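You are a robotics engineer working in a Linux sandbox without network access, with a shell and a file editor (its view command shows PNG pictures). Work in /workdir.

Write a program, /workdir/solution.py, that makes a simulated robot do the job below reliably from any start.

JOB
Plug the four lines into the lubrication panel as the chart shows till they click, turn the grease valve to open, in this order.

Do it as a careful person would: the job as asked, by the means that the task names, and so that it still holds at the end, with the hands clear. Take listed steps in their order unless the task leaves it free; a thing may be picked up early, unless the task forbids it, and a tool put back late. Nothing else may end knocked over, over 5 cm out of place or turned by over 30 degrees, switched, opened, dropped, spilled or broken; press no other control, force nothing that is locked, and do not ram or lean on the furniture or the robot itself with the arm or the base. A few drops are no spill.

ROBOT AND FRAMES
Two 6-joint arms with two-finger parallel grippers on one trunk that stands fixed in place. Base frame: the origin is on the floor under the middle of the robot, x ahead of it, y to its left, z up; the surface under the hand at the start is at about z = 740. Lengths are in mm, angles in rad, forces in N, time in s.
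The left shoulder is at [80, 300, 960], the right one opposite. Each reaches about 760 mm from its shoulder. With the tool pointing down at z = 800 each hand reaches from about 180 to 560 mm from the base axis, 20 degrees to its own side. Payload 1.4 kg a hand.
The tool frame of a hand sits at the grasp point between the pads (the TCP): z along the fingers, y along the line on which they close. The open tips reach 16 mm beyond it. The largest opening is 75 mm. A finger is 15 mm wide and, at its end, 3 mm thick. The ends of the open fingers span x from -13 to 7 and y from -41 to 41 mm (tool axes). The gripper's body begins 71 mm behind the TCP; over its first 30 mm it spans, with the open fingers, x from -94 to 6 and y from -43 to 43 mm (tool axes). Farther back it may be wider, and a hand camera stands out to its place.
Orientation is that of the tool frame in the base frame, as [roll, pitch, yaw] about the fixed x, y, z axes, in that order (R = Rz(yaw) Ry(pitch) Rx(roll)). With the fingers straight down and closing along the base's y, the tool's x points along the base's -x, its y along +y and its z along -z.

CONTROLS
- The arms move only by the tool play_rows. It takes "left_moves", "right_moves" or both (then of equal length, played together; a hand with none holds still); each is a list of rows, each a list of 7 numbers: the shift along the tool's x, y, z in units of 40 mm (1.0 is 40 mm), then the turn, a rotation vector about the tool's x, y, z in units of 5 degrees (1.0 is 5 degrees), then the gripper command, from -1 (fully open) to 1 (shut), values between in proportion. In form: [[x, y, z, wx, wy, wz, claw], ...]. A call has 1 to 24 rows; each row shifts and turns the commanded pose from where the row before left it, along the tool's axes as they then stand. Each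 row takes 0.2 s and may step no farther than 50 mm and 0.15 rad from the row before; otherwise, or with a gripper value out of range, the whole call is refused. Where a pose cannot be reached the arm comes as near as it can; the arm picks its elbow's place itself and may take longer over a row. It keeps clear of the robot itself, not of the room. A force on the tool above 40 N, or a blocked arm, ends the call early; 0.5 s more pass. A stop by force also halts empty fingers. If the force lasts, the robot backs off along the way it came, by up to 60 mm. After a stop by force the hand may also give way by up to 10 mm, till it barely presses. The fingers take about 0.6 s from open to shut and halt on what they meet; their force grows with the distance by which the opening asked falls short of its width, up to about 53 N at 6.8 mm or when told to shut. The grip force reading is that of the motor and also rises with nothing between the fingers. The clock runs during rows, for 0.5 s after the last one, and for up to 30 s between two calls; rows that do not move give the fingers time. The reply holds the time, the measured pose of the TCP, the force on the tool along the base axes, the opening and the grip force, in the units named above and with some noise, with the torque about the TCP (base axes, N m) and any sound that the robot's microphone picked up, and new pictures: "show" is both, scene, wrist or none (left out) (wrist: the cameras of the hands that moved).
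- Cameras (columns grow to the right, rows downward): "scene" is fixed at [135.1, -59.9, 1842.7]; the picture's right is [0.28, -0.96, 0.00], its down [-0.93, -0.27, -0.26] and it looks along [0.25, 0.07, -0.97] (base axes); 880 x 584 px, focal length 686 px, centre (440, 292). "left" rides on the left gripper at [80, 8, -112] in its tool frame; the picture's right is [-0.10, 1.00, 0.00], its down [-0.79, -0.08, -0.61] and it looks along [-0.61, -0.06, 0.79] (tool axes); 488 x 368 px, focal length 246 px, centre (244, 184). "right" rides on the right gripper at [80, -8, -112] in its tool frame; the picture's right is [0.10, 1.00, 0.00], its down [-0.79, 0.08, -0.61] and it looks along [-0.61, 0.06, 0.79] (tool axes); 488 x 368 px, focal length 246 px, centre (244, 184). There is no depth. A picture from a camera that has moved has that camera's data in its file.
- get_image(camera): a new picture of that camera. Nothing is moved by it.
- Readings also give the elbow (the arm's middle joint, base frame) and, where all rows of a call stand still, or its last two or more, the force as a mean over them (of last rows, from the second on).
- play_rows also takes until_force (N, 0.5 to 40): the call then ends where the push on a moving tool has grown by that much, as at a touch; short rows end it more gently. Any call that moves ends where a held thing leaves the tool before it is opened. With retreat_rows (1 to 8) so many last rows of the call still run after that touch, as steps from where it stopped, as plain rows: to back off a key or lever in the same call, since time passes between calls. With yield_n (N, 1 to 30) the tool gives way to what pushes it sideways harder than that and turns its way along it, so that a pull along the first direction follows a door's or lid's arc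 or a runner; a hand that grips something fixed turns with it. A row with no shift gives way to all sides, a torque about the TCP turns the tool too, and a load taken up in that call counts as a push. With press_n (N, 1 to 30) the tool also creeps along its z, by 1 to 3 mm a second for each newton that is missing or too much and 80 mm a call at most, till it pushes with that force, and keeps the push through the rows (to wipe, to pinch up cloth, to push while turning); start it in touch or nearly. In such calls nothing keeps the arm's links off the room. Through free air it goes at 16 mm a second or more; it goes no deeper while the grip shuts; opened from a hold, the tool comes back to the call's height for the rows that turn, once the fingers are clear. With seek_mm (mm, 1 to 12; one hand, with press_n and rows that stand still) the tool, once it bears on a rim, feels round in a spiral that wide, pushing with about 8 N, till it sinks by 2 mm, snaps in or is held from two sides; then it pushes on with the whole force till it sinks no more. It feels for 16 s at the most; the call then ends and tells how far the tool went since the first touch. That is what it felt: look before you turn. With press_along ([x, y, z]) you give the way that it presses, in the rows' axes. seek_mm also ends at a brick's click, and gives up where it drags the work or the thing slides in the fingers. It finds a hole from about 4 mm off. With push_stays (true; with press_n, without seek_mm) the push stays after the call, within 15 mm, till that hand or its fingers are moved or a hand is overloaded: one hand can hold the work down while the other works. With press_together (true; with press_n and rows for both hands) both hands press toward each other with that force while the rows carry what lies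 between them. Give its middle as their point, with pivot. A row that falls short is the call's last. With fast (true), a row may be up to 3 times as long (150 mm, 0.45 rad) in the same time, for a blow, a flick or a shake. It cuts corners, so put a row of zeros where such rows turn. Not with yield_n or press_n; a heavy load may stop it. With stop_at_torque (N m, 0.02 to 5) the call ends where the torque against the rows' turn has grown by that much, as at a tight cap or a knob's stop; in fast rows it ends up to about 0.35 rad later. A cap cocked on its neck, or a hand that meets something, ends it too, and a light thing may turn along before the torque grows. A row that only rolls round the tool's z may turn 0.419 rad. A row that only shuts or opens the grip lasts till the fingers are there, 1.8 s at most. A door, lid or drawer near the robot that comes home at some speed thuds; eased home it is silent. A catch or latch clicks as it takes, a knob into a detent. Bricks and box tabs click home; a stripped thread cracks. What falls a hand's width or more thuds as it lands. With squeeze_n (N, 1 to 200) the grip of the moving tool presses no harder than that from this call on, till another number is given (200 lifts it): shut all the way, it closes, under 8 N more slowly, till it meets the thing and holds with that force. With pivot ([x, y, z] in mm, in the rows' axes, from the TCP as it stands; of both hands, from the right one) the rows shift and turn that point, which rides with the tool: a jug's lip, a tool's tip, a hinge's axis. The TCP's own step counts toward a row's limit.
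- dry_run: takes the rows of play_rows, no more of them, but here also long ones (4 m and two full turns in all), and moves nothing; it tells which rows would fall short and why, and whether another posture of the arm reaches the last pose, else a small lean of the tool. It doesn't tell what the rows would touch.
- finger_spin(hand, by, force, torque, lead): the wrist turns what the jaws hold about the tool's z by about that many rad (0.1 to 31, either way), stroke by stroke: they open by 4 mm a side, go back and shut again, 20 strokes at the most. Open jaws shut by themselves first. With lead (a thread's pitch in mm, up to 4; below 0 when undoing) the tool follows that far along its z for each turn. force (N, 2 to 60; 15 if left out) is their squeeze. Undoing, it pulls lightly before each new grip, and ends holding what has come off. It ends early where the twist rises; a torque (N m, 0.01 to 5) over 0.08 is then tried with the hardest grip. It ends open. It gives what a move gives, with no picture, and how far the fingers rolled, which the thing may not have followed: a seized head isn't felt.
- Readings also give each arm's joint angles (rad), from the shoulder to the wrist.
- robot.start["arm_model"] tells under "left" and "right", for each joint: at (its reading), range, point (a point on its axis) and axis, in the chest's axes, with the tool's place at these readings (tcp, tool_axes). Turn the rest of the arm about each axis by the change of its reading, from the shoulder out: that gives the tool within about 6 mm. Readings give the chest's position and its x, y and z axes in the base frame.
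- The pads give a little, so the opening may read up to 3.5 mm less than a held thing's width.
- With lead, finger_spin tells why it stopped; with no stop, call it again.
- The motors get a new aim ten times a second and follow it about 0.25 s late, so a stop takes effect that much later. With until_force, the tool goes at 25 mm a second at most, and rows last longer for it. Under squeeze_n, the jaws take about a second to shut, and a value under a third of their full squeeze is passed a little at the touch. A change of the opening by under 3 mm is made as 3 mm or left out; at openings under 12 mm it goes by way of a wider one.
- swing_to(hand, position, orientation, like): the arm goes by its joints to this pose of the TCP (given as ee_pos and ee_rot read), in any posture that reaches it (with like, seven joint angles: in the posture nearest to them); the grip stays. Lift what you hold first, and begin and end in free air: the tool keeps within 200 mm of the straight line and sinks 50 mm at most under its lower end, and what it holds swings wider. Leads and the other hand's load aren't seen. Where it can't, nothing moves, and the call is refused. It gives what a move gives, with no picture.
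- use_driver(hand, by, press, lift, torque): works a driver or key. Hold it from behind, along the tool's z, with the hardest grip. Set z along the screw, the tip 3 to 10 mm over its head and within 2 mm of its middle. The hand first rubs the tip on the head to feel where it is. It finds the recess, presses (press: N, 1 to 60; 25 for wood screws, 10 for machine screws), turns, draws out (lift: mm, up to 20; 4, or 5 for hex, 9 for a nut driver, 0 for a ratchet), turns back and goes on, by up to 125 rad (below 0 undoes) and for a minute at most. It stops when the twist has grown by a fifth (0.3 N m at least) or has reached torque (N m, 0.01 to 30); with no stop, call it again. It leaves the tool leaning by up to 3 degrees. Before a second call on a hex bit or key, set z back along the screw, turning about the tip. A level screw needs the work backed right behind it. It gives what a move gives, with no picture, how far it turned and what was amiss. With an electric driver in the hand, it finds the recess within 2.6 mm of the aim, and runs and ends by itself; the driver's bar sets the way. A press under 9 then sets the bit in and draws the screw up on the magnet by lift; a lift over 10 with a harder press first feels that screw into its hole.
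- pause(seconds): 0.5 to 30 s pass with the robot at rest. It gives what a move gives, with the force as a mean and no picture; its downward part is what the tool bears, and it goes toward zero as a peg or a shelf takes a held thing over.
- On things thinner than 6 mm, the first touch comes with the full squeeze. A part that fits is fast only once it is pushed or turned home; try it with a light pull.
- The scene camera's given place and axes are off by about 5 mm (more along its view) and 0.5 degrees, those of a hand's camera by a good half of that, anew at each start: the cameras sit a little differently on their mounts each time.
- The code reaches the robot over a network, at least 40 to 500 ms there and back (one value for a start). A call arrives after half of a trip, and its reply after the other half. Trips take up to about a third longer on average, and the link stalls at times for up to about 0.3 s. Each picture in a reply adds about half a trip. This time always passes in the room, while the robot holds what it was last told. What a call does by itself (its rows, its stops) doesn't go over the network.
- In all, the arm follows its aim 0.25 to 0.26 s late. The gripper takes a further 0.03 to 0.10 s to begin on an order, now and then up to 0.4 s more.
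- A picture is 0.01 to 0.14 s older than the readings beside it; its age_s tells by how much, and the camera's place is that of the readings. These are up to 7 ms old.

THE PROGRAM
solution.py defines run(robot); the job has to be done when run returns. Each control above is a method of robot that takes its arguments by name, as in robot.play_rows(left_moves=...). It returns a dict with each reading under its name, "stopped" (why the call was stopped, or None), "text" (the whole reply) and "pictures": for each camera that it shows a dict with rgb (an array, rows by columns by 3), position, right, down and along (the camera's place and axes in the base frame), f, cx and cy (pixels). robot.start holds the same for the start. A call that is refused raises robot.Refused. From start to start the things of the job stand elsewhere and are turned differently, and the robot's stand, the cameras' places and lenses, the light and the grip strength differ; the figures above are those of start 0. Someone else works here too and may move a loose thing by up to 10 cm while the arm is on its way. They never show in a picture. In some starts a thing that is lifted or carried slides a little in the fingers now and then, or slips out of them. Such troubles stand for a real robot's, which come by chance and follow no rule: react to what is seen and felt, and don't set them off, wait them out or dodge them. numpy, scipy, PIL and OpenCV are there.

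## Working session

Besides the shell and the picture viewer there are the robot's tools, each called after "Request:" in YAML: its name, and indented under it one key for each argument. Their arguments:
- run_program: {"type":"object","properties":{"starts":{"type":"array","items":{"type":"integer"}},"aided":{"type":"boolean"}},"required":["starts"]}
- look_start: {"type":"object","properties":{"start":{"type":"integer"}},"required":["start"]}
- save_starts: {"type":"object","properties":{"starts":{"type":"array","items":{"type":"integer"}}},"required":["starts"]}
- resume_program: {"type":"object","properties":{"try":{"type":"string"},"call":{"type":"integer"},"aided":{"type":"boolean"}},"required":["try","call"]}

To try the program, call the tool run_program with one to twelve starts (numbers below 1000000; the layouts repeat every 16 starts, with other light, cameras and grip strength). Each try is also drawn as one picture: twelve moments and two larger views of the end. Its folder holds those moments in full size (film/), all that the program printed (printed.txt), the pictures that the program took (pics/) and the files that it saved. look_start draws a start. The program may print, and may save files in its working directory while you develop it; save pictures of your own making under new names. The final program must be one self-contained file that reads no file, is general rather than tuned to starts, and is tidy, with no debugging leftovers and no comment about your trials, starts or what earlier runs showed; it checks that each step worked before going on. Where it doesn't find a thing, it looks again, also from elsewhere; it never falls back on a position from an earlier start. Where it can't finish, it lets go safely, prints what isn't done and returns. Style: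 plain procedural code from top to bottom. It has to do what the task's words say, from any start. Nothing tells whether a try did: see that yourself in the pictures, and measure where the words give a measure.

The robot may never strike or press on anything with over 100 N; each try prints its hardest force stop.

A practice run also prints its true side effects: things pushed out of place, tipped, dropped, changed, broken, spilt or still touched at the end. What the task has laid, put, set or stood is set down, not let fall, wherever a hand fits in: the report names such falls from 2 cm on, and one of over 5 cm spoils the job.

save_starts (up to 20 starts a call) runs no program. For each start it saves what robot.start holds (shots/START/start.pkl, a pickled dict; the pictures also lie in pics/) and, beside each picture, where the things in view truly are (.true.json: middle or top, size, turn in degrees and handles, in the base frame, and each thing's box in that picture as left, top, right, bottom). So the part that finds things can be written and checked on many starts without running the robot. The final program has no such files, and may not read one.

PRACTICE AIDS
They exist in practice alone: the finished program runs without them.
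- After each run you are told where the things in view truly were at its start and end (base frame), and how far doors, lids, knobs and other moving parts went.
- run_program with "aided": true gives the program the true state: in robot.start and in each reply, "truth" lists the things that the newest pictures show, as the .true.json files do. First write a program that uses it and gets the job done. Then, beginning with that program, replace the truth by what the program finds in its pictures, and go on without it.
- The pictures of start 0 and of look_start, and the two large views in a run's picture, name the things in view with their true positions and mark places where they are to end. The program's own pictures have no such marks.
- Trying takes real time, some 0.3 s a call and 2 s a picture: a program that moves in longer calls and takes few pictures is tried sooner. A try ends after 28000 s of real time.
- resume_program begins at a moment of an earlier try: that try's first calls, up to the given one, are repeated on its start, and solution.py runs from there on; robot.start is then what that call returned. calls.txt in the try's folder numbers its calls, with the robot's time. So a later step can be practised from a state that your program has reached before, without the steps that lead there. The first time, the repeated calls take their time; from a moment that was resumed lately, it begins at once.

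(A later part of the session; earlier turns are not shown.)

View /tmp/318_end.png

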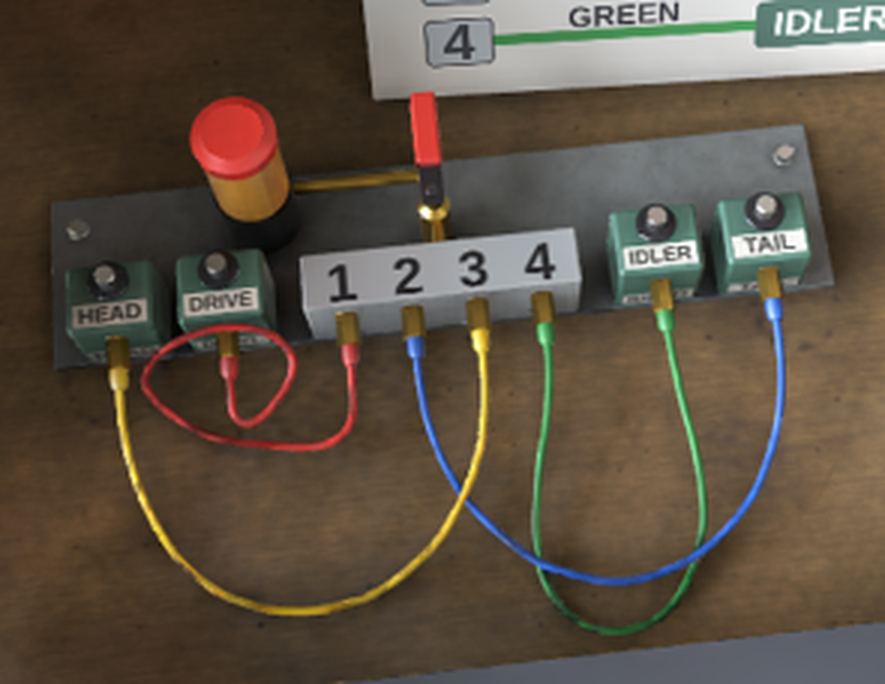

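```bash
cd /workdir && sed -n 1,470p solution.py
```

```text
"""Plugs the four grease lines into the lubrication panel as its chart shows, then opens the grease valve.

Lengths are in mm. Headings and tilts are in degrees: heading 0 is straight ahead, and a tilted hand
points forward and down, which keeps its wedge-shaped fingers off the panel.
"""
import itertools

import cv2
import numpy as np
from scipy.optimize import least_squares
from scipy.spatial.transform import Rotation

UP = np.array([0.0, 0.0, 1.0])
AHEAD = np.array([1.0, 0.0, 0.0])

# The panel, measured from the middle of its row of sockets.
SOCKET_Y = np.array([225, 150, 67.5, 22.5, -22.5, -67.5, -150, -225])
SOCKET_HEIGHT = 50.0
VALVE_PIVOT = np.array([70.0, 0.0, 36.0])
LEVER_HALF_WIDTH = 10.0
NOMINAL_TABLE = 740.0

# What the hands must keep off, as boxes: base plate, blocks, their nipples, reservoir, and the room's sides.
OBSTACLES = np.array([[(-6, -285, -60), (135, 285, -42)], [(-3, -257, -60), (60, 257, 22)],
                      [(10, -240, -60), (40, -135, 40)], [(10, 135, -60), (40, 240, 40)],
                      [(40, 75, -60), (115, 145, 108)], [(-500, 545, -60), (500, 900, 900)],
                      [(-500, -900, -60), (500, -560, 100)]], float)

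# The chart: each line's outlet and its bearing, as places in the row of sockets.
SOCKET_NAMES = ['HEAD', 'DRIVE', '1', '2', '3', '4', 'IDLER', 'TAIL']
CHART = dict(red=('1', 'DRIVE'), blue=('2', 'TAIL'), yellow=('3', 'HEAD'), green=('4', 'IDLER'))
LINES = {colour: [SOCKET_NAMES.index(name) for name in ends] for colour, ends in CHART.items()}

# A plug's parts as (place along it from its middle, radius).
BOOT = [(-26, 4), (-20, 6), (-12, 6)]
NUT = [(-12, 8.08), (10, 8.08)]
PIN = [(10, 2.75), (24.5, 2.75), (26, 1.2)]

# The arms: moving joints, their errors, and the hand.
JOINTS = [0, 1, 3, 4, 5, 6]
ERROR_SPREAD = np.r_[0.5, 0.5, 0.5, 4.0, 2.0, 3.0, [2.5] * 3, [0.3] * 3, [1.5] * 3]
SAG_PER_NM = np.radians([0.0, 0.05, 0.015, 0.35, 0.9, 0.0])
STIFFNESS = np.array([80.0, 80.0, 80.0, 10.0, 10.0, 10.0])
BASE_BACKLASH = np.radians(0.11)
FULL_OPENING = 75.0
GRIP_OPENING = 28.0
GRIP_TILT = 25.0
GRIP_BEHIND = 14.5
HOSE_OPENING = 15.0
HOSE_SQUEEZE = 18.0
FULL_SQUEEZE = 200.0


# ---------------------------------------------------------------- geometry

def turn(vector):
    return cv2.Rodrigues(np.asarray(vector, float))[0]


def turn_of(matrix):
    return Rotation.from_matrix(matrix).as_rotvec()


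def wrap(degrees):
    return (degrees + 180) % 360 - 180


def level(heading):
    return np.array([np.cos(np.radians(heading)), np.sin(np.radians(heading)), 0.0 * heading])


def heading_of(vector):
    return np.degrees(np.arctan2(vector[1], vector[0]))


def facing(heading, tilt, roll=0.0):
    """The tool's orientation for a heading, a tilt, and a roll about the heading."""
    return Rotation.from_euler('yxz', [-tilt, roll, heading], degrees=True).as_matrix() @ np.diag([-1.0, 1.0, -1.0])


# ---------------------------------------------------------------- arm model

def make_arm(robot, name):
    model = robot.start['arm_model'][name]
    chest = np.array(robot.start['chest position'])
    axes = np.array(model['axis'], float)[JOINTS]
    arm = dict(robot=robot, name=name, side=1 if name == 'left' else -1,
               axes=axes / np.linalg.norm(axes, axis=1)[:, None], points=np.array(model['point'])[JOINTS] + chest,
               home=np.array(model['at'])[JOINTS], limits=np.array(model['range'])[JOINTS],
               home_tcp=np.array(model['tcp']) + chest,
               home_axes=Rotation.from_matrix(np.array(model['tool_axes']).T).as_matrix(),
               errors=np.zeros(len(ERROR_SPREAD)), shift=np.zeros(3), sightings=[], backlash=0.0,
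               opening=FULL_OPENING, clicked=False)
    arm['q'] = arm['home']
    note_reply(arm, robot.start)
    arm['aim'] = arm['read']
    return arm


def forward(arm, q):
    """Tool position and axes as the motors would read them, with each joint's axis and a point on it."""
    rot, shift, axes, points = np.eye(3), np.zeros(3), [], []
    for axis, point, angle in zip(arm['axes'], arm['points'], q - arm['home']):
        axes.append(rot @ axis)
        points.append(rot @ point + shift)
        step = turn(axis * angle)
        shift = shift + rot @ (point - step @ point)
        rot = rot @ step
    return rot @ arm['home_tcp'] + shift, rot @ arm['home_axes'], np.array(axes), np.array(points)


def posture(arm, q, backlash=0.0):
    """What the error model needs to know of a posture: the joints' lines, and their sag and backlash."""
    tcp, rot, axes, points = forward(arm, q)
    centres = np.array([(points[1] + points[2]) / 2, (points[2] + points[3]) / 2, points[4], points[5],
                        tcp + rot @ [-44, 0, -95]])
    weights = 9.81 * np.array([1.3, 0.9, 0.45, 0.4, 0.7])
    levers = np.array([weights[max(j - 1, 0):] @ (centres[max(j - 1, 0):] - points[j]) for j in range(6)])
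    torques = (levers[:, 0] * axes[:, 1] - levers[:, 1] * axes[:, 0]) / 1000
    return dict(axes=axes, points=points, give=SAG_PER_NM * torques + np.r_[backlash, np.zeros(5)])


def bend(stance, errors, position, rot):
    """Moves a pose on the hand by the joints' errors."""
    angles = np.radians(errors[:6]) + stance['give']
    for j in range(5, -1, -1):
        step = turn(stance['axes'][j] * angles[j])
        position, rot = stance['points'][j] + step @ (position - stance['points'][j]), step @ rot
    return position, rot


def zero_shift(arm, errors):
    """The joints' errors leave the TCP nearly right in the home posture; this is the shift that says so."""
    stance = dict(axes=arm['axes'], points=arm['points'], give=np.zeros(6))
    return arm['home_tcp'] - bend(stance, errors, arm['home_tcp'], np.eye(3))[0] + errors[12:15]


def true_pose(arm):
    position, rot = bend(posture(arm, arm['q'], arm['backlash']), arm['errors'], *arm['read'])
    return position + arm['shift'], rot


def solve_arm(arm, position, rot, q, margin=0.03):
    """Joint readings that bring the hand truly to a pose, or near it, and whether they get there."""
    low, high = arm['limits'][:, 0] + margin, arm['limits'][:, 1] - margin
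    low[2] = 0.65
    give = None
    for _ in range(25):
        if give is None:
            give = np.radians(arm['errors'][:6]) + posture(arm, q, arm['backlash'])['give']
            fresh = True
        tcp, axes_now, axes, points = forward(arm, q + give)
        miss = np.r_[(position - arm['shift'] - tcp) / 300, turn_of(rot @ axes_now.T)]
        if np.abs(miss).max() < 2e-4:
            if fresh:
                return q, True
            give = None
            continue
        jacobian = np.r_[np.cross(axes, tcp - points).T / 300, axes.T]
        step = np.linalg.solve(jacobian.T @ jacobian + 1e-3 * np.eye(6), jacobian.T @ miss)
        before, q = q, np.clip(q + step * min(1.0, 0.5 / np.abs(step).max()), low, high)
        fresh = False
        if np.abs(q - before).max() < 1e-5:
            break
    return q, False


def reaches(arm, position, rot, margin=0.08):
    """Whether the arm can take this pose with some room left in its joints."""
    azimuth = heading_of(position - arm['points'][0])
    seed = arm['home'].copy()
    seed[0] += np.radians(azimuth) * arm['axes'][0, 2]
    seed[5] += np.radians(np.clip(wrap(heading_of(np.cross(rot[:, 1], UP)) - azimuth), -110, 110)) * arm['axes'][5, 2]
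    q, reached = solve_arm(arm, position, rot, seed, margin)
    return reached and 0.8 < q[2] < 2.55


# ---------------------------------------------------------------- moving

def note_reply(arm, reply):
    name = arm['name']
    q = np.array(reply[name + '_joint angles'])[JOINTS]
    arm['backlash'] = float(np.clip(arm['backlash'] - (q[0] - arm['q'][0]), -BASE_BACKLASH, BASE_BACKLASH))
    arm['q'] = q
    arm['read'] = (np.array(reply[name + '_ee_pos'], float),
                   Rotation.from_euler('xyz', reply[name + '_ee_rot']).as_matrix())
    arm['width'] = reply[name + '_gripper_width']
    arm['clicked'] = arm['clicked'] or 'snap' in reply.get('text', '')


def play(arm, aims, show='none', **options):
    """Plays one row for each commanded pose, and returns the last reply."""
    rows, (position, rot) = [], arm['aim']
    claw = float(np.clip(1 - 2 * arm['opening'] / FULL_OPENING, -1, 1))
    for next_position, next_rot in aims:
        shift, twist = next_position - position, turn_of(rot.T @ next_rot)
        count = max(1, int(np.ceil(max(np.linalg.norm(shift) / 48, np.linalg.norm(twist) / 0.145))))
        for k in range(count):
            local = (rot @ turn(twist * k / count)).T @ shift / count
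            rows.append([*map(float, local / 40), *map(float, np.degrees(twist) / count / 5), claw])
        position, rot = next_position, next_rot
    arm['aim'] = (position, rot)
    for first in range(0, len(rows), 24):
        reply = arm['robot'].play_rows(**{arm['name'] + '_moves': rows[first:first + 24]}, show=show, **options)
        note_reply(arm, reply)
        if 'left the tool' in (reply['stopped'] or ''):
            print(f"A line has slipped out of the {arm['name']} hand.")
        if reply['stopped'] or 'out of reach' in reply['text']:
            arm['aim'] = arm['read']
            break
    return reply


def hold(arm, rows=1, **options):
    return play(arm, [arm['aim']] * rows, **options)


def set_opening(arm, opening, rows=3, **options):
    arm['opening'] = opening
    return hold(arm, rows, **options)


def move(arm, *poses, step=45.0):
    """Takes the hand along straight lines through true poses; tells whether it went unhindered."""
    (position, rot), q, aims = true_pose(arm), arm['q'], []
    for goal, goal_rot in poses:
        # The heading turns the way that the wrist can follow, which is not always the shorter one.
        ends = []
        for point, axes in ((position, rot), (goal, goal_rot)):
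            azimuth, heading = heading_of(point - arm['points'][0]), heading_of(np.cross(axes[:, 1], UP))
            ends.append(np.radians(azimuth + wrap(heading - azimuth)))
        swing = ends[1] - ends[0]
        lean = turn_of(rot.T @ turn(-swing * UP) @ goal_rot)
        count = int(np.ceil(max(np.linalg.norm(goal - position) / step,
                                np.hypot(swing, np.linalg.norm(lean)) / (0.003 * step), 1)))
        for share in np.arange(1, count + 1) / count:
            q, _ = solve_arm(arm, position + share * (goal - position),
                             turn(share * swing * UP) @ rot @ turn(share * lean), q)
            aims.append(forward(arm, q)[:2])
        position, rot = goal, goal_rot
    reply = play(arm, aims)
    (aim, aim_rot), (read, read_rot) = arm['aim'], arm['read']
    if np.linalg.norm(aim - read) > 7 or np.linalg.norm(turn_of(aim_rot.T @ read_rot)) > 0.02:
        arm['aim'] = arm['read']
    return not reply['stopped'] and np.linalg.norm(true_pose(arm)[0] - position) < 12


def nudge(arm, shift, twist=np.zeros(3), rows=1, **options):
    """Shifts and turns the commanded pose, in the base's axes."""
    position, rot = arm['aim']
    shares = np.arange(1, rows + 1) / rows
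    return play(arm, [(position + shift * share, turn(twist * share) @ rot) for share in shares], **options)


def travel(cell, arm, position, rot):
    """Takes the empty hand up over everything on the table, across, and down to a pose."""
    start, start_rot = true_pose(arm)
    height = cell['table'] + 125
    return move(arm, (np.r_[start[:2], max(start[2], height)], start_rot),
                (np.r_[position[:2], max(position[2], height)], rot), (position, rot))


def park(cell, arm):
    side = arm['side']
    rest = np.array([300.0, side * np.clip(side * cell['origin'][1] + 380, 370, 470), cell['table'] + 135])
    if np.linalg.norm(true_pose(arm)[0] - rest) > 15:
        travel(cell, arm, rest, facing(0, -10))


# ---------------------------------------------------------------- pictures

def view_of(picture):
    return dict(rgb=picture['rgb'], f=picture['f'], centre=np.array([picture['cx'], picture['cy']]) - 0.5,
                eye=np.array(picture['position'], float),
                axes=np.c_[picture['right'], picture['down'], picture['along']])


def place_camera(view, errors, shift):
    """Puts a hand camera's view where the arm's errors truly leave it."""
    eye, axes, tool = view['as_read']
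    eye, axes = bend(view['stance'], errors, eye + tool @ errors[6:9],
                     turn(tool @ np.radians(errors[9:12])) @ axes)
    view['eye'], view['axes'] = eye + shift, axes


def look(arm):
    """A picture from the hand's camera, taken at rest."""
    view = view_of(hold(arm, show='wrist')['pictures'][arm['name']])
    view['as_read'] = (view['eye'], view['axes'], arm['read'][1])
    view['stance'] = posture(arm, arm['q'], arm['backlash'])
    view['tool'] = true_pose(arm)
    view['width'] = arm['width']
    place_camera(view, arm['errors'], arm['shift'])
    return view


def project(view, points):
    local = (points - view['eye']) @ view['axes']
    return local[..., :2] / np.maximum(local[..., 2:], 1.0) * view['f'] + view['centre']


def in_picture(view, points):
    pixels = project(view, points)
    return ((pixels > 0) & (pixels < np.array(view['rgb'].shape[1::-1]) - 1)).all(-1)


def sample(image, pixels, method=cv2.INTER_LINEAR):
    """The image's values at a 2D array of pixels; zero outside it."""
    pixels = np.clip(pixels, -5000, 5000).astype(np.float32)
    return np.concatenate([cv2.remap(image, part[..., 0], part[..., 1], method)
                           for part in np.split(pixels, range(30000, len(pixels), 30000))])


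def colour_shares(rgb):
    """Each colour's share of a pixel's brightness."""
    rgb = rgb.astype(np.float32)
    return (rgb + 6) / (rgb.sum(-1, keepdims=True) + 18)


# ---------------------------------------------------------------- the panel

def find_panel_roughly(views):
    """Where the green blocks, the grey manifold and the red lever fit the pictures best."""
    bearings = SOCKET_Y[np.abs(SOCKET_Y) > 100]
    green = [(x, y + dy, z) for y in bearings for dy in (-19, 19) for x, z in ((0, -5), (0, 10), (32, 20), (45, 20))]
    grey = [(x, y, z) for y in (-88, -45, 0, 45, 88) for x, z in ((0, -20), (0, 10), (10, 20), (35, 20))]
    red = [(72, y, 43) for y in (-35, -50, -65)]
    xs, ys = np.meshgrid(np.arange(340, 640, 5.0), np.arange(-260, 260, 5.0))
    origins = np.c_[xs.ravel(), ys.ravel(), np.full(xs.size, NOMINAL_TABLE + SOCKET_HEIGHT)]
    total = 0.0
    for view in views:
        r, g, b = colour_shares(view['rgb']).transpose(2, 0, 1)
        maps = ((g - r > 0.04) & (g > b), (np.abs(r - b) < 0.07) & (g - r < 0.04), (r - g > 0.28))
        for mask, points, weight in zip(maps, (green, grey, red), (1.0, 0.3, 0.3)):
            blurred = cv2.GaussianBlur(mask.astype(np.float32), (0, 0), 2.5)
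            total = total + weight * sample(blurred, project(view, origins[:, None] + points)).mean(1)
    return origins[total.argmax()]


def face_picture(view, origin, ys, zs):
    """The view straightened onto the plane of the sockets."""
    y, z = np.meshgrid(ys, zs)
    points = origin + np.stack([0 * y, y, z], -1)
    return sample(view['rgb'], project(view, points), cv2.INTER_CUBIC).astype(np.float32)


def ring_likeness(face, scale):
    """How well each place of a straightened view looks like a socket: a dark hole in a brass ring."""
    def disc(radius):
        grid = np.arange(-round(radius * scale), round(radius * scale) + 1) / scale
        return np.hypot(*np.meshgrid(grid, grid))

    radii = disc(5.4)
    pattern = np.where(radii < 3, 0, np.where(radii < 4.2, 1, 0.5)).astype(np.float32)
    pattern = cv2.GaussianBlur(pattern, (0, 0), 0.7 * scale)
    grey = cv2.GaussianBlur(face.mean(2), (0, 0), 0.5 * scale)
    likeness = cv2.matchTemplate(np.pad(grey, len(radii) // 2, 'edge'), pattern, cv2.TM_CCOEFF_NORMED)
    radii = disc(13)
    ring, around = 1.0 * ((radii > 4.5) & (radii < 7.5)), 1.0 * ((radii > 10) & (radii < 13))
    r, g, b = colour_shares(face).transpose(2, 0, 1)
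    brass = cv2.filter2D(r - b, -1, ring / ring.sum() - around / around.sum())
    on_green = cv2.filter2D(g - r, -1, around / around.sum()) > 0.04
    return likeness * (brass > 0.03), on_green


def match_socket_row(view, origin):
    """Tells the sockets apart in a view whose place is known only roughly: (socket, pixel) pairs."""
    ys, zs = np.arange(350, -350, -1.0), np.arange(100, -100, -1.0)
    likeness, on_green = ring_likeness(face_picture(view, origin, ys, zs), 1)
    rows, cols = np.nonzero((likeness == cv2.dilate(likeness, np.ones((9, 9)))) & (likeness > 0.45))
    keep = np.argsort(-likeness[rows, cols])[:14]
    rows, cols = rows[keep], cols[keep]
    spots = ys[cols] + 1j * zs[rows]
    wrong_block = 100.0 * (on_green[rows, cols] != (np.abs(SOCKET_Y) > 100)[:, None])
    best, pairs = 0.0, []
    for a, b in itertools.permutations(range(len(spots)), 2):
        for s, t in itertools.combinations(range(8), 2):
            stretch = (spots[a] - spots[b]) / (SOCKET_Y[s] - SOCKET_Y[t])
            if abs(stretch - 1) > 0.3:
                continue
            expected = spots[a] + stretch * (SOCKET_Y - SOCKET_Y[s])
            gaps = np.abs(expected[:, None] - spots) + wrong_block
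            found = np.nonzero(gaps.min(1) < 9)[0]
            score = (1 - gaps.min(1)[found] / 30).sum() - np.abs(expected - SOCKET_Y).mean() / 100
            if score > best:
                best, pairs = score, [(k, spots[gaps[k].argmin()]) for k in found]
    return [(k, project(view, origin + [0, spot.real, spot.imag])) for k, spot in pairs] if len(pairs) >= 4 else []


def sight_sockets(view, origin, within, sockets=range(8)):
    """The open sockets that show near their expected places, to a fraction of a pixel: (socket, pixel) pairs."""
    scale, pairs = 3, []
    offsets = np.arange((within + 13) * scale, -(within + 13) * scale - 1, -1) / scale
    for k in sockets:
        face = face_picture(view, origin, SOCKET_Y[k] + offsets, offsets)
        likeness = ring_likeness(face, scale)[0][13 * scale:-13 * scale, 13 * scale:-13 * scale]
        i, j = np.unravel_index(likeness.argmax(), likeness.shape)
        if likeness[i, j] < 0.7 or min(i, j) == 0 or max(i, j) == len(likeness) - 1:
            continue
        row, col = likeness[i, j - 1:j + 2], likeness[i - 1:i + 2, j]
        dj, di = (0.5 * (v[0] - v[2]) / (v[0] - 2 * v[1] + v[2] - 1e-9) for v in (row, col))
        spot = origin + [0, SOCKET_Y[k] + within - (j + dj) / scale, within - (i + di) / scale]
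        if in_picture(view, spot + [[0, 8, 8], [0, -8, -8], [0, 8, -8], [0, -8, 8]]).all():
            pairs.append((k, project(view, spot)))
    return pairs


def fit_arms(cell):
    """Fits both arms' errors and the panel's place to all the sockets sighted so far."""
    arms, size = cell['arms'], len(ERROR_SPREAD)

    def misses(x):
        origin = x[-3:]
        out = [(origin - cell['rough_origin']) / [30, 30, 5]]
        for n, arm in enumerate(arms):
            errors = x[n * size:(n + 1) * size]
            shift = zero_shift(arm, errors)
            out.append(errors / ERROR_SPREAD)
            for view, pairs in arm['sightings']:
                place_camera(view, errors, shift)
                points = origin + np.array([[0, SOCKET_Y[k], 0] for k, _ in pairs])
                miss = (project(view, points) - [pixel for _, pixel in pairs]).ravel() / 0.5
                out.append(miss / (1 + (miss / 3) ** 2) ** 0.25)
        return np.concatenate(out)

    x = least_squares(misses, np.r_[arms[0]['errors'], arms[1]['errors'], cell['origin']], max_nfev=25,
                      x_scale=np.r_[ERROR_SPREAD, ERROR_SPREAD, 3, 3, 3]).x
    misses(x)
    cell['origin'], cell['table'] = x[-3:], x[-1] - SOCKET_HEIGHT
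    for n, arm in enumerate(arms):
        arm['errors'] = x[n * size:(n + 1) * size]
        arm['shift'] = zero_shift(arm, arm['errors'])


def calibrate(cell, arm):
    """Looks at the sockets from several postures to learn where this arm's hand and camera truly are."""
    side, good = arm['side'], 0
    stations = [(-75, 45, 60, 0, 28, 0), (-60, 160, 50, 0, 30, 0), (-55, 130, 105, -28, 2, 0),
                (-70, 30, 70, 32, 22, 0), (-90, 185, 65, -42, 35, 0), (-130, 90, 100, 0, 12, 0),
                (-50, 110, 45, 8, 38, 12), (-50, 0, 60, -10, 22, -10),
                (-60, 90, 50, 0, 30, 0), (-50, -30, 50, 0, 32, 0), (-60, 130, 80, 20, 15, 0)]
    for n, (x, y, z, heading, tilt, roll) in enumerate(stations):
        position, rot = cell['origin'] + [x, side * y, z], facing(side * heading, tilt, side * roll)
        if good >= 7 or n - good > 6 or not reaches(arm, position, rot):
            continue
        move(arm, (position, rot))
        view = look(arm)
        pairs = (sight_sockets(view, cell['origin'], 14 if good > 2 else 22) if good
                 else match_socket_row(view, cell['origin']))
        if len(pairs) < 2:
            continue
        for _ in range(2):
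            arm['sightings'] = arm['sightings'][:good] + [(view, pairs)]
            fit_arms(cell)
            pairs = sight_sockets(view, cell['origin'], 4) or pairs
        good += 1
    park(cell, arm)
    return good >= 3


def find_panel(cell, robot):
    """Finds the panel and calibrates both arms at it; where that fails, it looks again from elsewhere."""
    views = [view_of(picture) for picture in robot.start['pictures'].values()]
    for ahead in (330.0, 400.0, None):
        cell['origin'] = cell['rough_origin'] = find_panel_roughly(views)
        cell['table'] = NOMINAL_TABLE
        for arm in cell['arms']:
            arm.update(errors=np.zeros(len(ERROR_SPREAD)), shift=np.zeros(3), sightings=[])
        if all(calibrate(cell, arm) for arm in cell['arms']):
            return True
```

```bash
cd /workdir && sed -n 470,930p solution.py
```

```text
            return True
        if ahead is None:
            return False
        views = []
        for arm in cell['arms']:
            for out in (100, 260):
                travel(cell, arm, np.array([ahead, arm['side'] * out, NOMINAL_TABLE + 190]), facing(0, 10))
                views.append(look(arm))
            park(cell, arm)
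        views.append(view_of(robot.get_image(camera='scene')['pictures']['scene']))


# ---------------------------------------------------------------- the plugs

def colour_maps(view):
    """How surely each pixel has each line's colour; brass counts as yellow. The grey hand sets the white."""
    if 'colours' not in view:
        rgb = view['rgb'].astype(np.float32) + 4
        logs = np.log(rgb / rgb[310:, 150:340].mean((0, 1)))
        u, v = logs[..., 0] - logs[..., 1], logs[..., 2] - logs[..., 1]
        measures = dict(red=(u + 0.6 * v - 0.17) / 0.25, blue=(v - u - 0.22) / 0.3,
                        green=np.minimum(-u - 0.1, -v - 0.15) / 0.17,
                        yellow=np.minimum(-v - 1.6 * u - 0.12, 2 * u + 0.45) / 0.2)
        measures['yellow'] *= cv2.dilate(measures['green'], np.ones((5, 5))) < 0.7
        palest = logs.min(2)
        glint = np.clip((palest - cv2.morphologyEx(palest, cv2.MORPH_OPEN, np.ones((13, 13)))) / 0.2 - 0.5, 0, 1)
        glint *= np.clip((rgb.max(2) - 200) / 30, 0, 1)
        view['colours'] = {'brass': np.maximum(np.clip(measures['yellow'], 0, 1), glint)}
        for name, measure in measures.items():
            peak = np.clip(cv2.dilate(cv2.blur(measure, (3, 3)), np.ones((5, 5))), 1.3, 2.5)
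            plain = np.clip(2.5 * measure / peak - 0.5, 0, 1)
            view['colours'][name] = np.maximum(plain, glint * cv2.dilate(cv2.blur(plain, (2, 2)), np.ones((7, 7))))
        channels = cv2.GaussianBlur(np.dstack([logs.mean(2), 1.5 * u, 1.5 * v]), (0, 0), 0.7)
        dx, dy = (cv2.Sobel(channels, cv2.CV_32F, *order) / 8 for order in ((1, 0), (0, 1)))
        xx, yy, xy = (dx * dx).sum(2), (dy * dy).sum(2), (dx * dy).sum(2)
        strongest = cv2.GaussianBlur(cv2.dilate(xx + yy, np.ones((5, 5))), (0, 0), 1)
        view['edges'] = np.dstack([xx - yy, 2 * xy]) / (strongest + 0.003)[..., None]
    return view['colours']


def lying(heading, pitch=0.0):
    """The axes of a plug with its tip so far down: toward the tip, across it, and up."""
    return Rotation.from_euler('yz', [pitch, heading], degrees=True).as_matrix()


def plug_outline(view, centre, axes, roll):
    """Points on the plug's visible edges, in its own axes, with their weights and their directions in the picture."""
    def rings(profile, count=20, first=0.0):
        angles = np.radians(first + np.arange(count) * 360 / count)
        return np.array([[along, r * np.cos(a), r * np.sin(a)] for along, r in profile for a in angles])

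    def pixels(points):
        return project(view, centre + points @ axes.T).astype(np.float32)

    parts = [rings([(-45, 3), (-26, 3)]), rings(BOOT), rings(NUT, 6, roll), rings(PIN)]
    hulls = [part[cv2.convexHull(pixels(part), returnPoints=False)[:, 0]] for part in parts]
    eye, nut, nut_edges = (view['eye'] - centre) @ axes, parts[2], set()
    for k in range(6):
        facet = [k, (k + 1) % 6, (k + 1) % 6 + 6, k + 6]
        middle = nut[facet].mean(0)
        if (eye - middle)[1:] @ middle[1:] > 0:
            nut_edges |= {tuple(sorted(pair)) for pair in zip(facet, np.roll(facet, 1))}
    segments = [(1, a, b) for a, b in zip(hulls[1], np.roll(hulls[1], 1, 0))]
    segments += [(2, nut[i], nut[j]) for i, j in sorted(nut_edges)]
    segments += [(3, a, b) for a, b in zip(hulls[3], np.roll(hulls[3], 1, 0))]
    points, weights, directions = [], [], []
    for part, a, b in segments:
        span = pixels(b) - pixels(a)
        length, angle = np.linalg.norm(span), np.arctan2(span[1], span[0])
        count = int(length / 1.5) + 1
        nearer = [pixels(hull) for hull in (hulls[:part] if eye[0] < 0 else hulls[part + 1:])]
        for point in a + (np.arange(count)[:, None] + 0.5) / count * (b - a):
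            if all(cv2.pointPolygonTest(hull, pixels(point).tolist(), True) < -0.5 for hull in nearer):
                points.append(point)
                weights.append(length / count * (1, 0.7, 2)[part - 1])
                directions.append([-np.cos(2 * angle), -np.sin(2 * angle)])
    return np.array(points), np.array(weights), np.array(directions)


def fit_plug(view, centre, axes, spread, roll=0.0, half_width=9.0):
    """Moves the plug's outline onto the picture's edges: its middle, its axes and how well they match.

    spread is how far it may be off along, across and up, and in pitch and heading.
    """
    colour_maps(view)
    points, weights, directions = plug_outline(view, centre, axes, roll)
    weights = weights * (np.abs(points[:, 1]) < half_width)
    spread, random = np.array(spread, float), np.random.default_rng(0)

    def turns(guesses):
        return Rotation.from_rotvec(np.c_[0 * guesses[:, 0], np.radians(guesses[:, 3:] * spread[3:])]).as_matrix()

    best = np.zeros((12, 5))
    for scatter in (1.0, 0.5, 0.35, 0.25, 0.18, 0.12, 0.08, 0.05):
        guesses = np.r_[best, np.repeat(best, 60, 0) + scatter * random.normal(size=(720, 5))]
        moved = (guesses * spread)[:, None, :3] + points @ turns(guesses).transpose(0, 2, 1)
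        aligned = (sample(view['edges'], project(view, centre + moved @ axes.T)) * directions).sum(2)
        match = np.maximum(aligned, -0.1) @ weights / weights.sum()
        order = np.argsort(0.006 * (guesses ** 2).sum(1) - match)[:12]
        best = guesses[order]
    best = best.mean(0, keepdims=True)
    return centre + axes @ (best[0] * spread)[:3], axes @ turns(best)[0], match[order].mean()


def hand_shape(opening):
    """Points on the fingers, the gripper's body and the camera, in the tool's axes."""
    half = opening / 2
    levels = [(16, -8, 7, half + 3), (-8, -30, 6, half + 6), (-35, -55, 6, half + 14), (-60, -80, 6, half + 22),
              (-71, -94, 6, 45), (-101, -94, 6, 45), (-92, 60, 100, 28), (-132, 60, 100, 28)]
    return np.array([[[x, side * width, z] for x in (front, (front + back) / 2, back) for side in (-1, 0, 1)]
                     for z, front, back, width in levels], float)


def shows(view, points):
    """Which of the points lie in the picture and not behind the hand."""
    if 'clear' not in view:
        view['clear'] = np.ones(view['rgb'].shape[:2], np.float32)
        position, rot = view['tool']
        shape = hand_shape(view['width'])[:6]
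        for side in (-1, 1):
            finger = shape[:, shape[0, :, 1] * side >= 0].copy()
            finger[:4, :, 1] = side * np.maximum(np.abs(finger[:4, :, 1]), view['width'] / 2)
            for slab in zip(finger, finger[1:]):
                pixels = project(view, position + np.concatenate(slab) @ rot.T).clip(-2000, 2000).astype(np.int32)
                cv2.fillConvexPoly(view['clear'], cv2.convexHull(pixels), 0)
        view['clear'] = cv2.erode(view['clear'], np.ones((9, 9)))
    return sample(view['clear'], project(view, points)) > 0.9


def coloured(views, colours, points):
    """How surely the views show any of the colours at these points."""
    total, weights = 0.0, 1e-9
    for view in views:
        weight = shows(view, points) * (200 / np.linalg.norm(points - view['eye'], axis=-1)) ** 6
        shown = np.max([sample(colour_maps(view)[colour], project(view, points)) for colour in colours], 0)
        total, weights = total + weight * shown, weights + weight
    return total / weights


def patches(spots, headings, alongs, acrosses):
    """For each spot, points that lie so far along its heading and so far across it."""
    along = level(np.asarray(headings)).T[:, None]
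    a, b = (part.reshape(-1, 1) for part in np.meshgrid(alongs, acrosses))
    return np.asarray(spots)[:, None] + a * along + b * np.cross(UP, along)


def spot_plugs(view, colour, spots):
    """Where among these spots a plug of the colour seems to lie: (likeness, middle, heading), the best first."""
    maps = colour_maps(view)
    rim = np.array([3.5 * level(heading) for heading in range(0, 360, 60)])
    spots = spots[sample(maps[colour], project(view, spots[:, None] + rim)).mean(1) > 0.6]
    if len(spots) == 0:
        return []
    headings = np.arange(0, 360, 10)
    along = np.array([level(heading) for heading in headings])
    across = np.cross(along, (spots - view['eye'])[:, None])
    across /= np.linalg.norm(across, axis=2, keepdims=True)
    middles = spots[:, None] + 18 * along
    rays = spots - view['eye']
    overhang = 7 * np.maximum(rays @ along.T / np.abs(rays[:, 2:]), 0)[..., None]

    def strips(name, alongs, acrosses, past=0.0):
        return np.array([np.mean([sample(maps[name], project(view, middles + (a + past) * along + b * across))
                                  for a in alongs], 0) for b in acrosses])

    boot, nut = strips(colour, (-20, -17.5, -15), (-4, -1.5, 1.5, 4)), strips('brass', (-6, 0, 6), (-5.5, -2, 2, 5.5))
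    hose = strips(colour, (-31, -36, -41, -46), (-3, 0, 3)).max(0)
    beside = strips(colour, (-38, -33), (-7, 7)).min(0) + strips(colour, (-21, -15), (-10.5, 10.5)).mean(0)
    if colour == 'yellow':
        wrong = strips(colour, (19, 22, 25), (-9, -6, -3, 0, 3, 6, 9), overhang).max(0)
        wrong += 2.5 * sum(strips(other, range(-38, 5, 7), (-3, 3)).mean(0) for other in set(LINES) - {colour})
        wrong += 0.25 * (1 - nut.min(0))
    else:
        wrong = strips(colour, (-3, 1, 5), (-5, -2, 2, 5)).mean(0)
    likeness = (0.5 * (boot.mean(0) + boot.min(0)) + 0.25 * (nut.mean(0) + nut.min(0)) + 0.6 * hose
                - 0.5 * beside - 0.6 * wrong - 0.5)
    likeness *= shows(view, middles + 6 * along) & shows(view, middles + 30 * along)
    found = []
    while len(found) < 4 and likeness.max() > 0.7:
        i, j = np.unravel_index(likeness.argmax(), likeness.shape)
        found.append((likeness[i, j], middles[i, j], headings[j]))
        likeness[np.linalg.norm(spots - spots[i], axis=1) < 25] = 0
    return found


def find_plugs(view, colour, spots):
    """The plugs of a colour that lie at any of these spots: (sureness, middle, heading)."""
    plugs = []
    for likeness, centre, heading in spot_plugs(view, colour, spots[in_picture(view, spots)]):
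        centre, axes, match = fit_plug(view, centre - 2 * level(heading), lying(heading), (3, 2, 0.01, 0.01, 6))
        if likeness + match > 1.3:
            plugs.append((likeness + match, centre, heading_of(axes[:, 0])))
    return plugs


def fit_pitch(view, centre, heading):
    """A bowed hose can tip its plug onto the pin: the plug's middle and its pitch, seen from behind."""
    fits = []
    for pitch in (0, 3.5, 7, 10.5):
        raised = centre + 10 * np.sin(np.radians(pitch)) * UP - 0.4 * pitch * level(heading)
        middle, _, match = fit_plug(view, raised, lying(heading, pitch), (3, 1, 0.01, 0.01, 3))
        fits.append((match - 0.005 * pitch, middle, 1.15 * pitch))
    return max(fits, key=lambda fit: fit[0])[1:]


# ---------------------------------------------------------------- handling a plug

def hand_is_clear(cell, position, rot, opening):
    """Whether the hand keeps off the panel, the room and the plugs that are home."""
    plugs = [[(-90, y - 18, -25), (0, y + 18, 25)] for y in SOCKET_Y[list(cell['seated'])]]
    boxes = np.array([*OBSTACLES, *plugs])
    points = (position + hand_shape(opening).reshape(-1, 3) @ rot.T - cell['origin'])[:, None]
    return not ((points > boxes[:, 0]) & (points < boxes[:, 1])).all(2).any()


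def table_pose(cell, spot, heading, tilt=GRIP_TILT, roll=0.0):
    """The hand's pose with its fingertips on the table at a spot."""
    rot = facing(heading, tilt, roll)
    tips = hand_shape(10)[0] @ rot.T
    return np.r_[spot[:2] - tips.mean(0)[:2], cell['table'] - tips[:, 2].min()], rot


def grip_pose(cell, centre, heading, skew=0.0, pitch=0.0):
    """Where the hand grips the rear half of a lying plug's nut."""
    behind = 7 + 0.35 * pitch - abs(skew) / 15
    return table_pose(cell, centre - behind * level(heading), heading + skew, GRIP_TILT - pitch)


def usual_hold(pitch=0.0):
    """The plug's middle and axes in the tool's frame, as a grip leaves them."""
    square = facing(0, GRIP_TILT).T
    return square @ [GRIP_BEHIND, 0, -10.5 + 24 * np.sin(np.radians(pitch))], square


def find_grip(cell, arm, centre, heading, pitch=0.0):
    """By how much the hand has to stand askew to grip a plug for plugging it in; None where it can't."""
    for skew in (0, -12, 12, -24, 24):
        position, rot = grip_pose(cell, centre, heading, skew, pitch)
        if (hand_is_clear(cell, position, rot, GRIP_OPENING + abs(skew) / 4) and reaches(arm, position, rot)
                and reaches(arm, position + 50 * UP, rot, 0.04)):
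            return skew
    return None


def steer(arm, position, rot):
    """One step to a pose close by, reckoned from where the hand truly is."""
    now, axes = true_pose(arm)
    return nudge(arm, position - now, turn_of(rot @ axes.T))


def touch_down(arm, position, rot):
    """Lowers the hand till it rests on something, and tells how far above the pose that is."""
    for above in (20, 10, 4):
        steer(arm, position + above * UP, rot)
    heights = [true_pose(arm)[0][2] - position[2]]
    for _ in range(8):
        nudge(arm, (position - true_pose(arm)[0]) * [0.7, 0.7, 0] - 3 * UP)
        heights.append(true_pose(arm)[0][2] - position[2])
        steps = 1 if heights[-1] < 2.5 else 2
        if len(heights) > steps + 1 and heights[-1 - steps] - heights[-1] < 0.6 * steps:
            break
    return heights[-1]


def rise(arm, height):
    position, rot = true_pose(arm)
    return move(arm, (position + height * UP, rot), step=20)


def holds_something(arm):
    return arm['opening'] == 0 and arm['width'] > 2.5


def holds_plug(arm):
    return 11.3 < arm['width'] < 15.8


def sight_held_plug(arm, view, spread):
    """Brings the plug's place in the hand up to date, and tells how well it matches the picture."""
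    (position, rot), (centre, axes) = view['tool'], arm['held']
    centre, axes, match = fit_plug(view, position + rot @ centre, rot @ axes, (*spread, 0.01, 0.01),
                                   30 if arm['width'] < 13.4 else 0, half_width=6.5)
    arm['held'] = (rot.T @ (centre - position), rot.T @ axes)
    return match


def look_closely(cell, arm, colour, centre, heading):
    """Hovers over a plug till it lies where the hand expects it: (middle, heading, pitch), or None.

    None also where other lines leave no room for the fingers.
    """
    for attempt in range(3):
        skew = find_grip(cell, arm, centre, heading)
        if skew is None:
            return None
        position, rot = grip_pose(cell, centre, heading, skew)
        arm['opening'] = GRIP_OPENING + abs(skew) / 4
        if attempt:
            move(arm, (position + 45 * UP, rot))
        else:
            travel(cell, arm, position + 45 * UP, rot)
        view = look(arm)
        grid = np.mgrid[-60:61:2.0, -60:61:2.0, 0:1].reshape(3, -1).T
        seen = find_plugs(view, colour, np.r_[centre[:2], cell['table'] + 7] + grid)
        if not seen:
            return None
        _, new_centre, new_heading = max(seen, key=lambda plug: plug[0] - np.linalg.norm(plug[1] - centre) / 100)
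        steady = np.linalg.norm(new_centre - centre) < 15 and abs(wrap(new_heading - heading)) < 15
        beside = patches([new_centre - 3 * UP], [new_heading], (-16, -11, -6, -1), (-17, -14.5, -12, 12, 14.5, 17))
        centre, heading = new_centre, new_heading
        if steady:
            centre, pitch = fit_pitch(view, centre, heading)
            return (centre, heading, pitch) if coloured([view], LINES, beside).mean() < 0.12 else None
    return None


def pick(cell, arm, colour, centre, heading):
    """Grips a lying plug so that it can be pushed home, and lifts it."""
    for _ in range(2):
        plug = look_closely(cell, arm, colour, centre, heading)
        skew = plug and find_grip(cell, arm, *plug)
        if skew is None:
            return False
        centre, heading, pitch = plug
        pose = grip_pose(cell, centre, heading, skew, pitch)
        arm['opening'] = opening = GRIP_OPENING + abs(skew) / 4
        if pitch:
            move(arm, (pose[0] + 35 * UP, pose[1]))
        above = touch_down(arm, *pose)
        if above < 10:
            set_opening(arm, 0, 5, squeeze_n=FULL_SQUEEZE)
            if holds_plug(arm):
                arm['held'] = usual_hold(pitch)
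                rise(arm, 25)
                match = sight_held_plug(arm, look(arm), (3, 1.5, 1.2))
                place = arm['held'][1].T @ arm['held'][0]
                if holds_plug(arm) and match > 0.12 and place[2] > -14.5:
                    return True
                touch_down(arm, *pose)
            set_opening(arm, opening)
        rise(arm, 45)
    return False


def plugging_pose(hole, roll, held):
    """The hand's pose with the held plug level and its tip at the hole."""
    centre, axes = held
    rot = turn(np.radians(roll) * AHEAD) @ facing(0, GRIP_TILT)
    rot = turn(np.cross(rot @ axes[:, 0], AHEAD)) @ rot
    return hole - rot @ (centre + 26 * axes[:, 0]), rot


def plugging_roll(cell, arm, socket):
    """How far the hand has to lean toward its shoulder to serve a socket."""
    hole = cell['origin'] + [0, SOCKET_Y[socket], 0]
    for roll in -arm['side'] * np.array([0, 12, 22, 32]):
        position, rot = plugging_pose(hole, roll, usual_hold())
        if reaches(arm, position + 25 * AHEAD, rot) and reaches(arm, position + [-40, 0, 50], rot):
            break
    return roll


def commanded_joints(arm):
    """The joint angles that the commanded pose stands for."""
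    q = arm['q']
    for _ in range(20):
        tcp, rot, axes, points = forward(arm, q)
        miss = np.r_[arm['aim'][0] - tcp, turn_of(arm['aim'][1] @ rot.T)]
        q = q + 0.7 * np.linalg.solve(np.r_[np.cross(axes, tcp - points).T, axes.T], miss)
    return q


def push(arm, roll, advance, force):
    """Presses along the plug, going forward by so much, and lets off again.

    The joints are soft, so each is aimed as far past its place as its share of the force bends it.
    """
    start, rot = true_pose(arm)[0], plugging_pose(np.zeros(3), roll, arm['held'])[1]
    slack = commanded_joints(arm) - arm['q']
    tcp, axes_now, axes, points = forward(arm, arm['q'])
    give = np.cross(axes, tcp + axes_now @ arm['held'][0] - points) @ AHEAD / 1000 * (1 / STIFFNESS + SAG_PER_NM)
    steps = max(3, int(np.ceil(force / 5)))
    shares = np.arange(1, steps + 1) / steps
    ramp = [(min(1.0, 1.3 * share), share) for share in shares] + [(1.0, 1.0)]
    ramp += [(0.5, share) for share in shares[::-1] - 1 / steps]
    aims = []
    for way, share in ramp:
        q, _ = solve_arm(arm, start + way * advance * AHEAD, rot, arm['q'])
        aims.append(forward(arm, q + slack + give * force * share)[:2])
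    play(arm, aims)


def line_up(cell, arm, socket, roll):
    """Stands the plug before its socket and sights both: the hole's place and the line of sight to it, or None."""
    hole = cell['origin'] + [0, SOCKET_Y[socket], 0]
    for attempt in range(4):
        position, rot = plugging_pose(hole, roll, arm['held'])
        if attempt == 0:
            move(arm, (position + [-38, 0, 3], rot), step=15)
        for before in (32, 26):
            steer(arm, position - before * AHEAD, rot)
        if not holds_plug(arm):
            return None
        view = look(arm)
        sight_held_plug(arm, view, (2, 1, 0.8))
        rings = sight_sockets(view, cell['origin'], 7, [socket])
        if rings:
            ray = view['axes'] @ np.r_[(rings[0][1] - view['centre']) / view['f'], 1]
            ray /= ray[0]
            hole = view['eye'] + (hole[0] - view['eye'][0]) * ray
            new_position, new_rot = plugging_pose(hole, roll, arm['held'])
            if np.linalg.norm((new_position - position)[1:]) < 4 and np.linalg.norm(turn_of(new_rot @ rot.T)) < 0.08:
                return hole, ray
    return None


def regrip(arm, hole, roll):
    """Lets a plug straighten in its socket, and grips it anew, farther from the panel."""
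    position, rot = plugging_pose(hole, roll, usual_hold())
    position[0] = np.clip(true_pose(arm)[0][0] - 2.5, hole[0] - 36, hole[0] - 29)
    move(arm, true_pose(arm))
    set_opening(arm, GRIP_OPENING - 6)
    for _ in range(3):
        steer(arm, position, rot)
    set_opening(arm, 0, 5)
    arm['held'] = usual_hold()


def depth(arm, hole):
    """How far the held plug's tip has gone into the hole."""
    (position, rot), (centre, axes) = true_pose(arm), arm['held']
    return (position + rot @ (centre + 26 * axes[:, 0]) - hole) @ AHEAD


def push_home(arm, hole, roll):
    """Pushes a plug that has entered its socket till it clicks, and then once more to seat it fully."""
    for attempt, force in enumerate((23, 29, 25, 29, 29)):
        if attempt in (2, 4):
            regrip(arm, hole, roll)
        if not holds_plug(arm):
            return False
        push(arm, roll, max(17 - depth(arm, hole), 3), force)
        if arm['clicked']:
            regrip(arm, hole, roll)
            push(arm, roll, 2, 14)
            return True
        if depth(arm, hole) < 6:
            break
    return False


def draw_back(arm, hole):
    """Takes the held plug straight back from its socket."""
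    position, rot = true_pose(arm)
    move(arm, (position - (depth(arm, hole) + 25) * AHEAD, rot), step=8)


def insert(cell, arm, socket):
    """Brings the held plug into its socket and pushes it home.

    The tip comes in along the camera's line of sight, so that a wrong distance doesn't make it miss.
```

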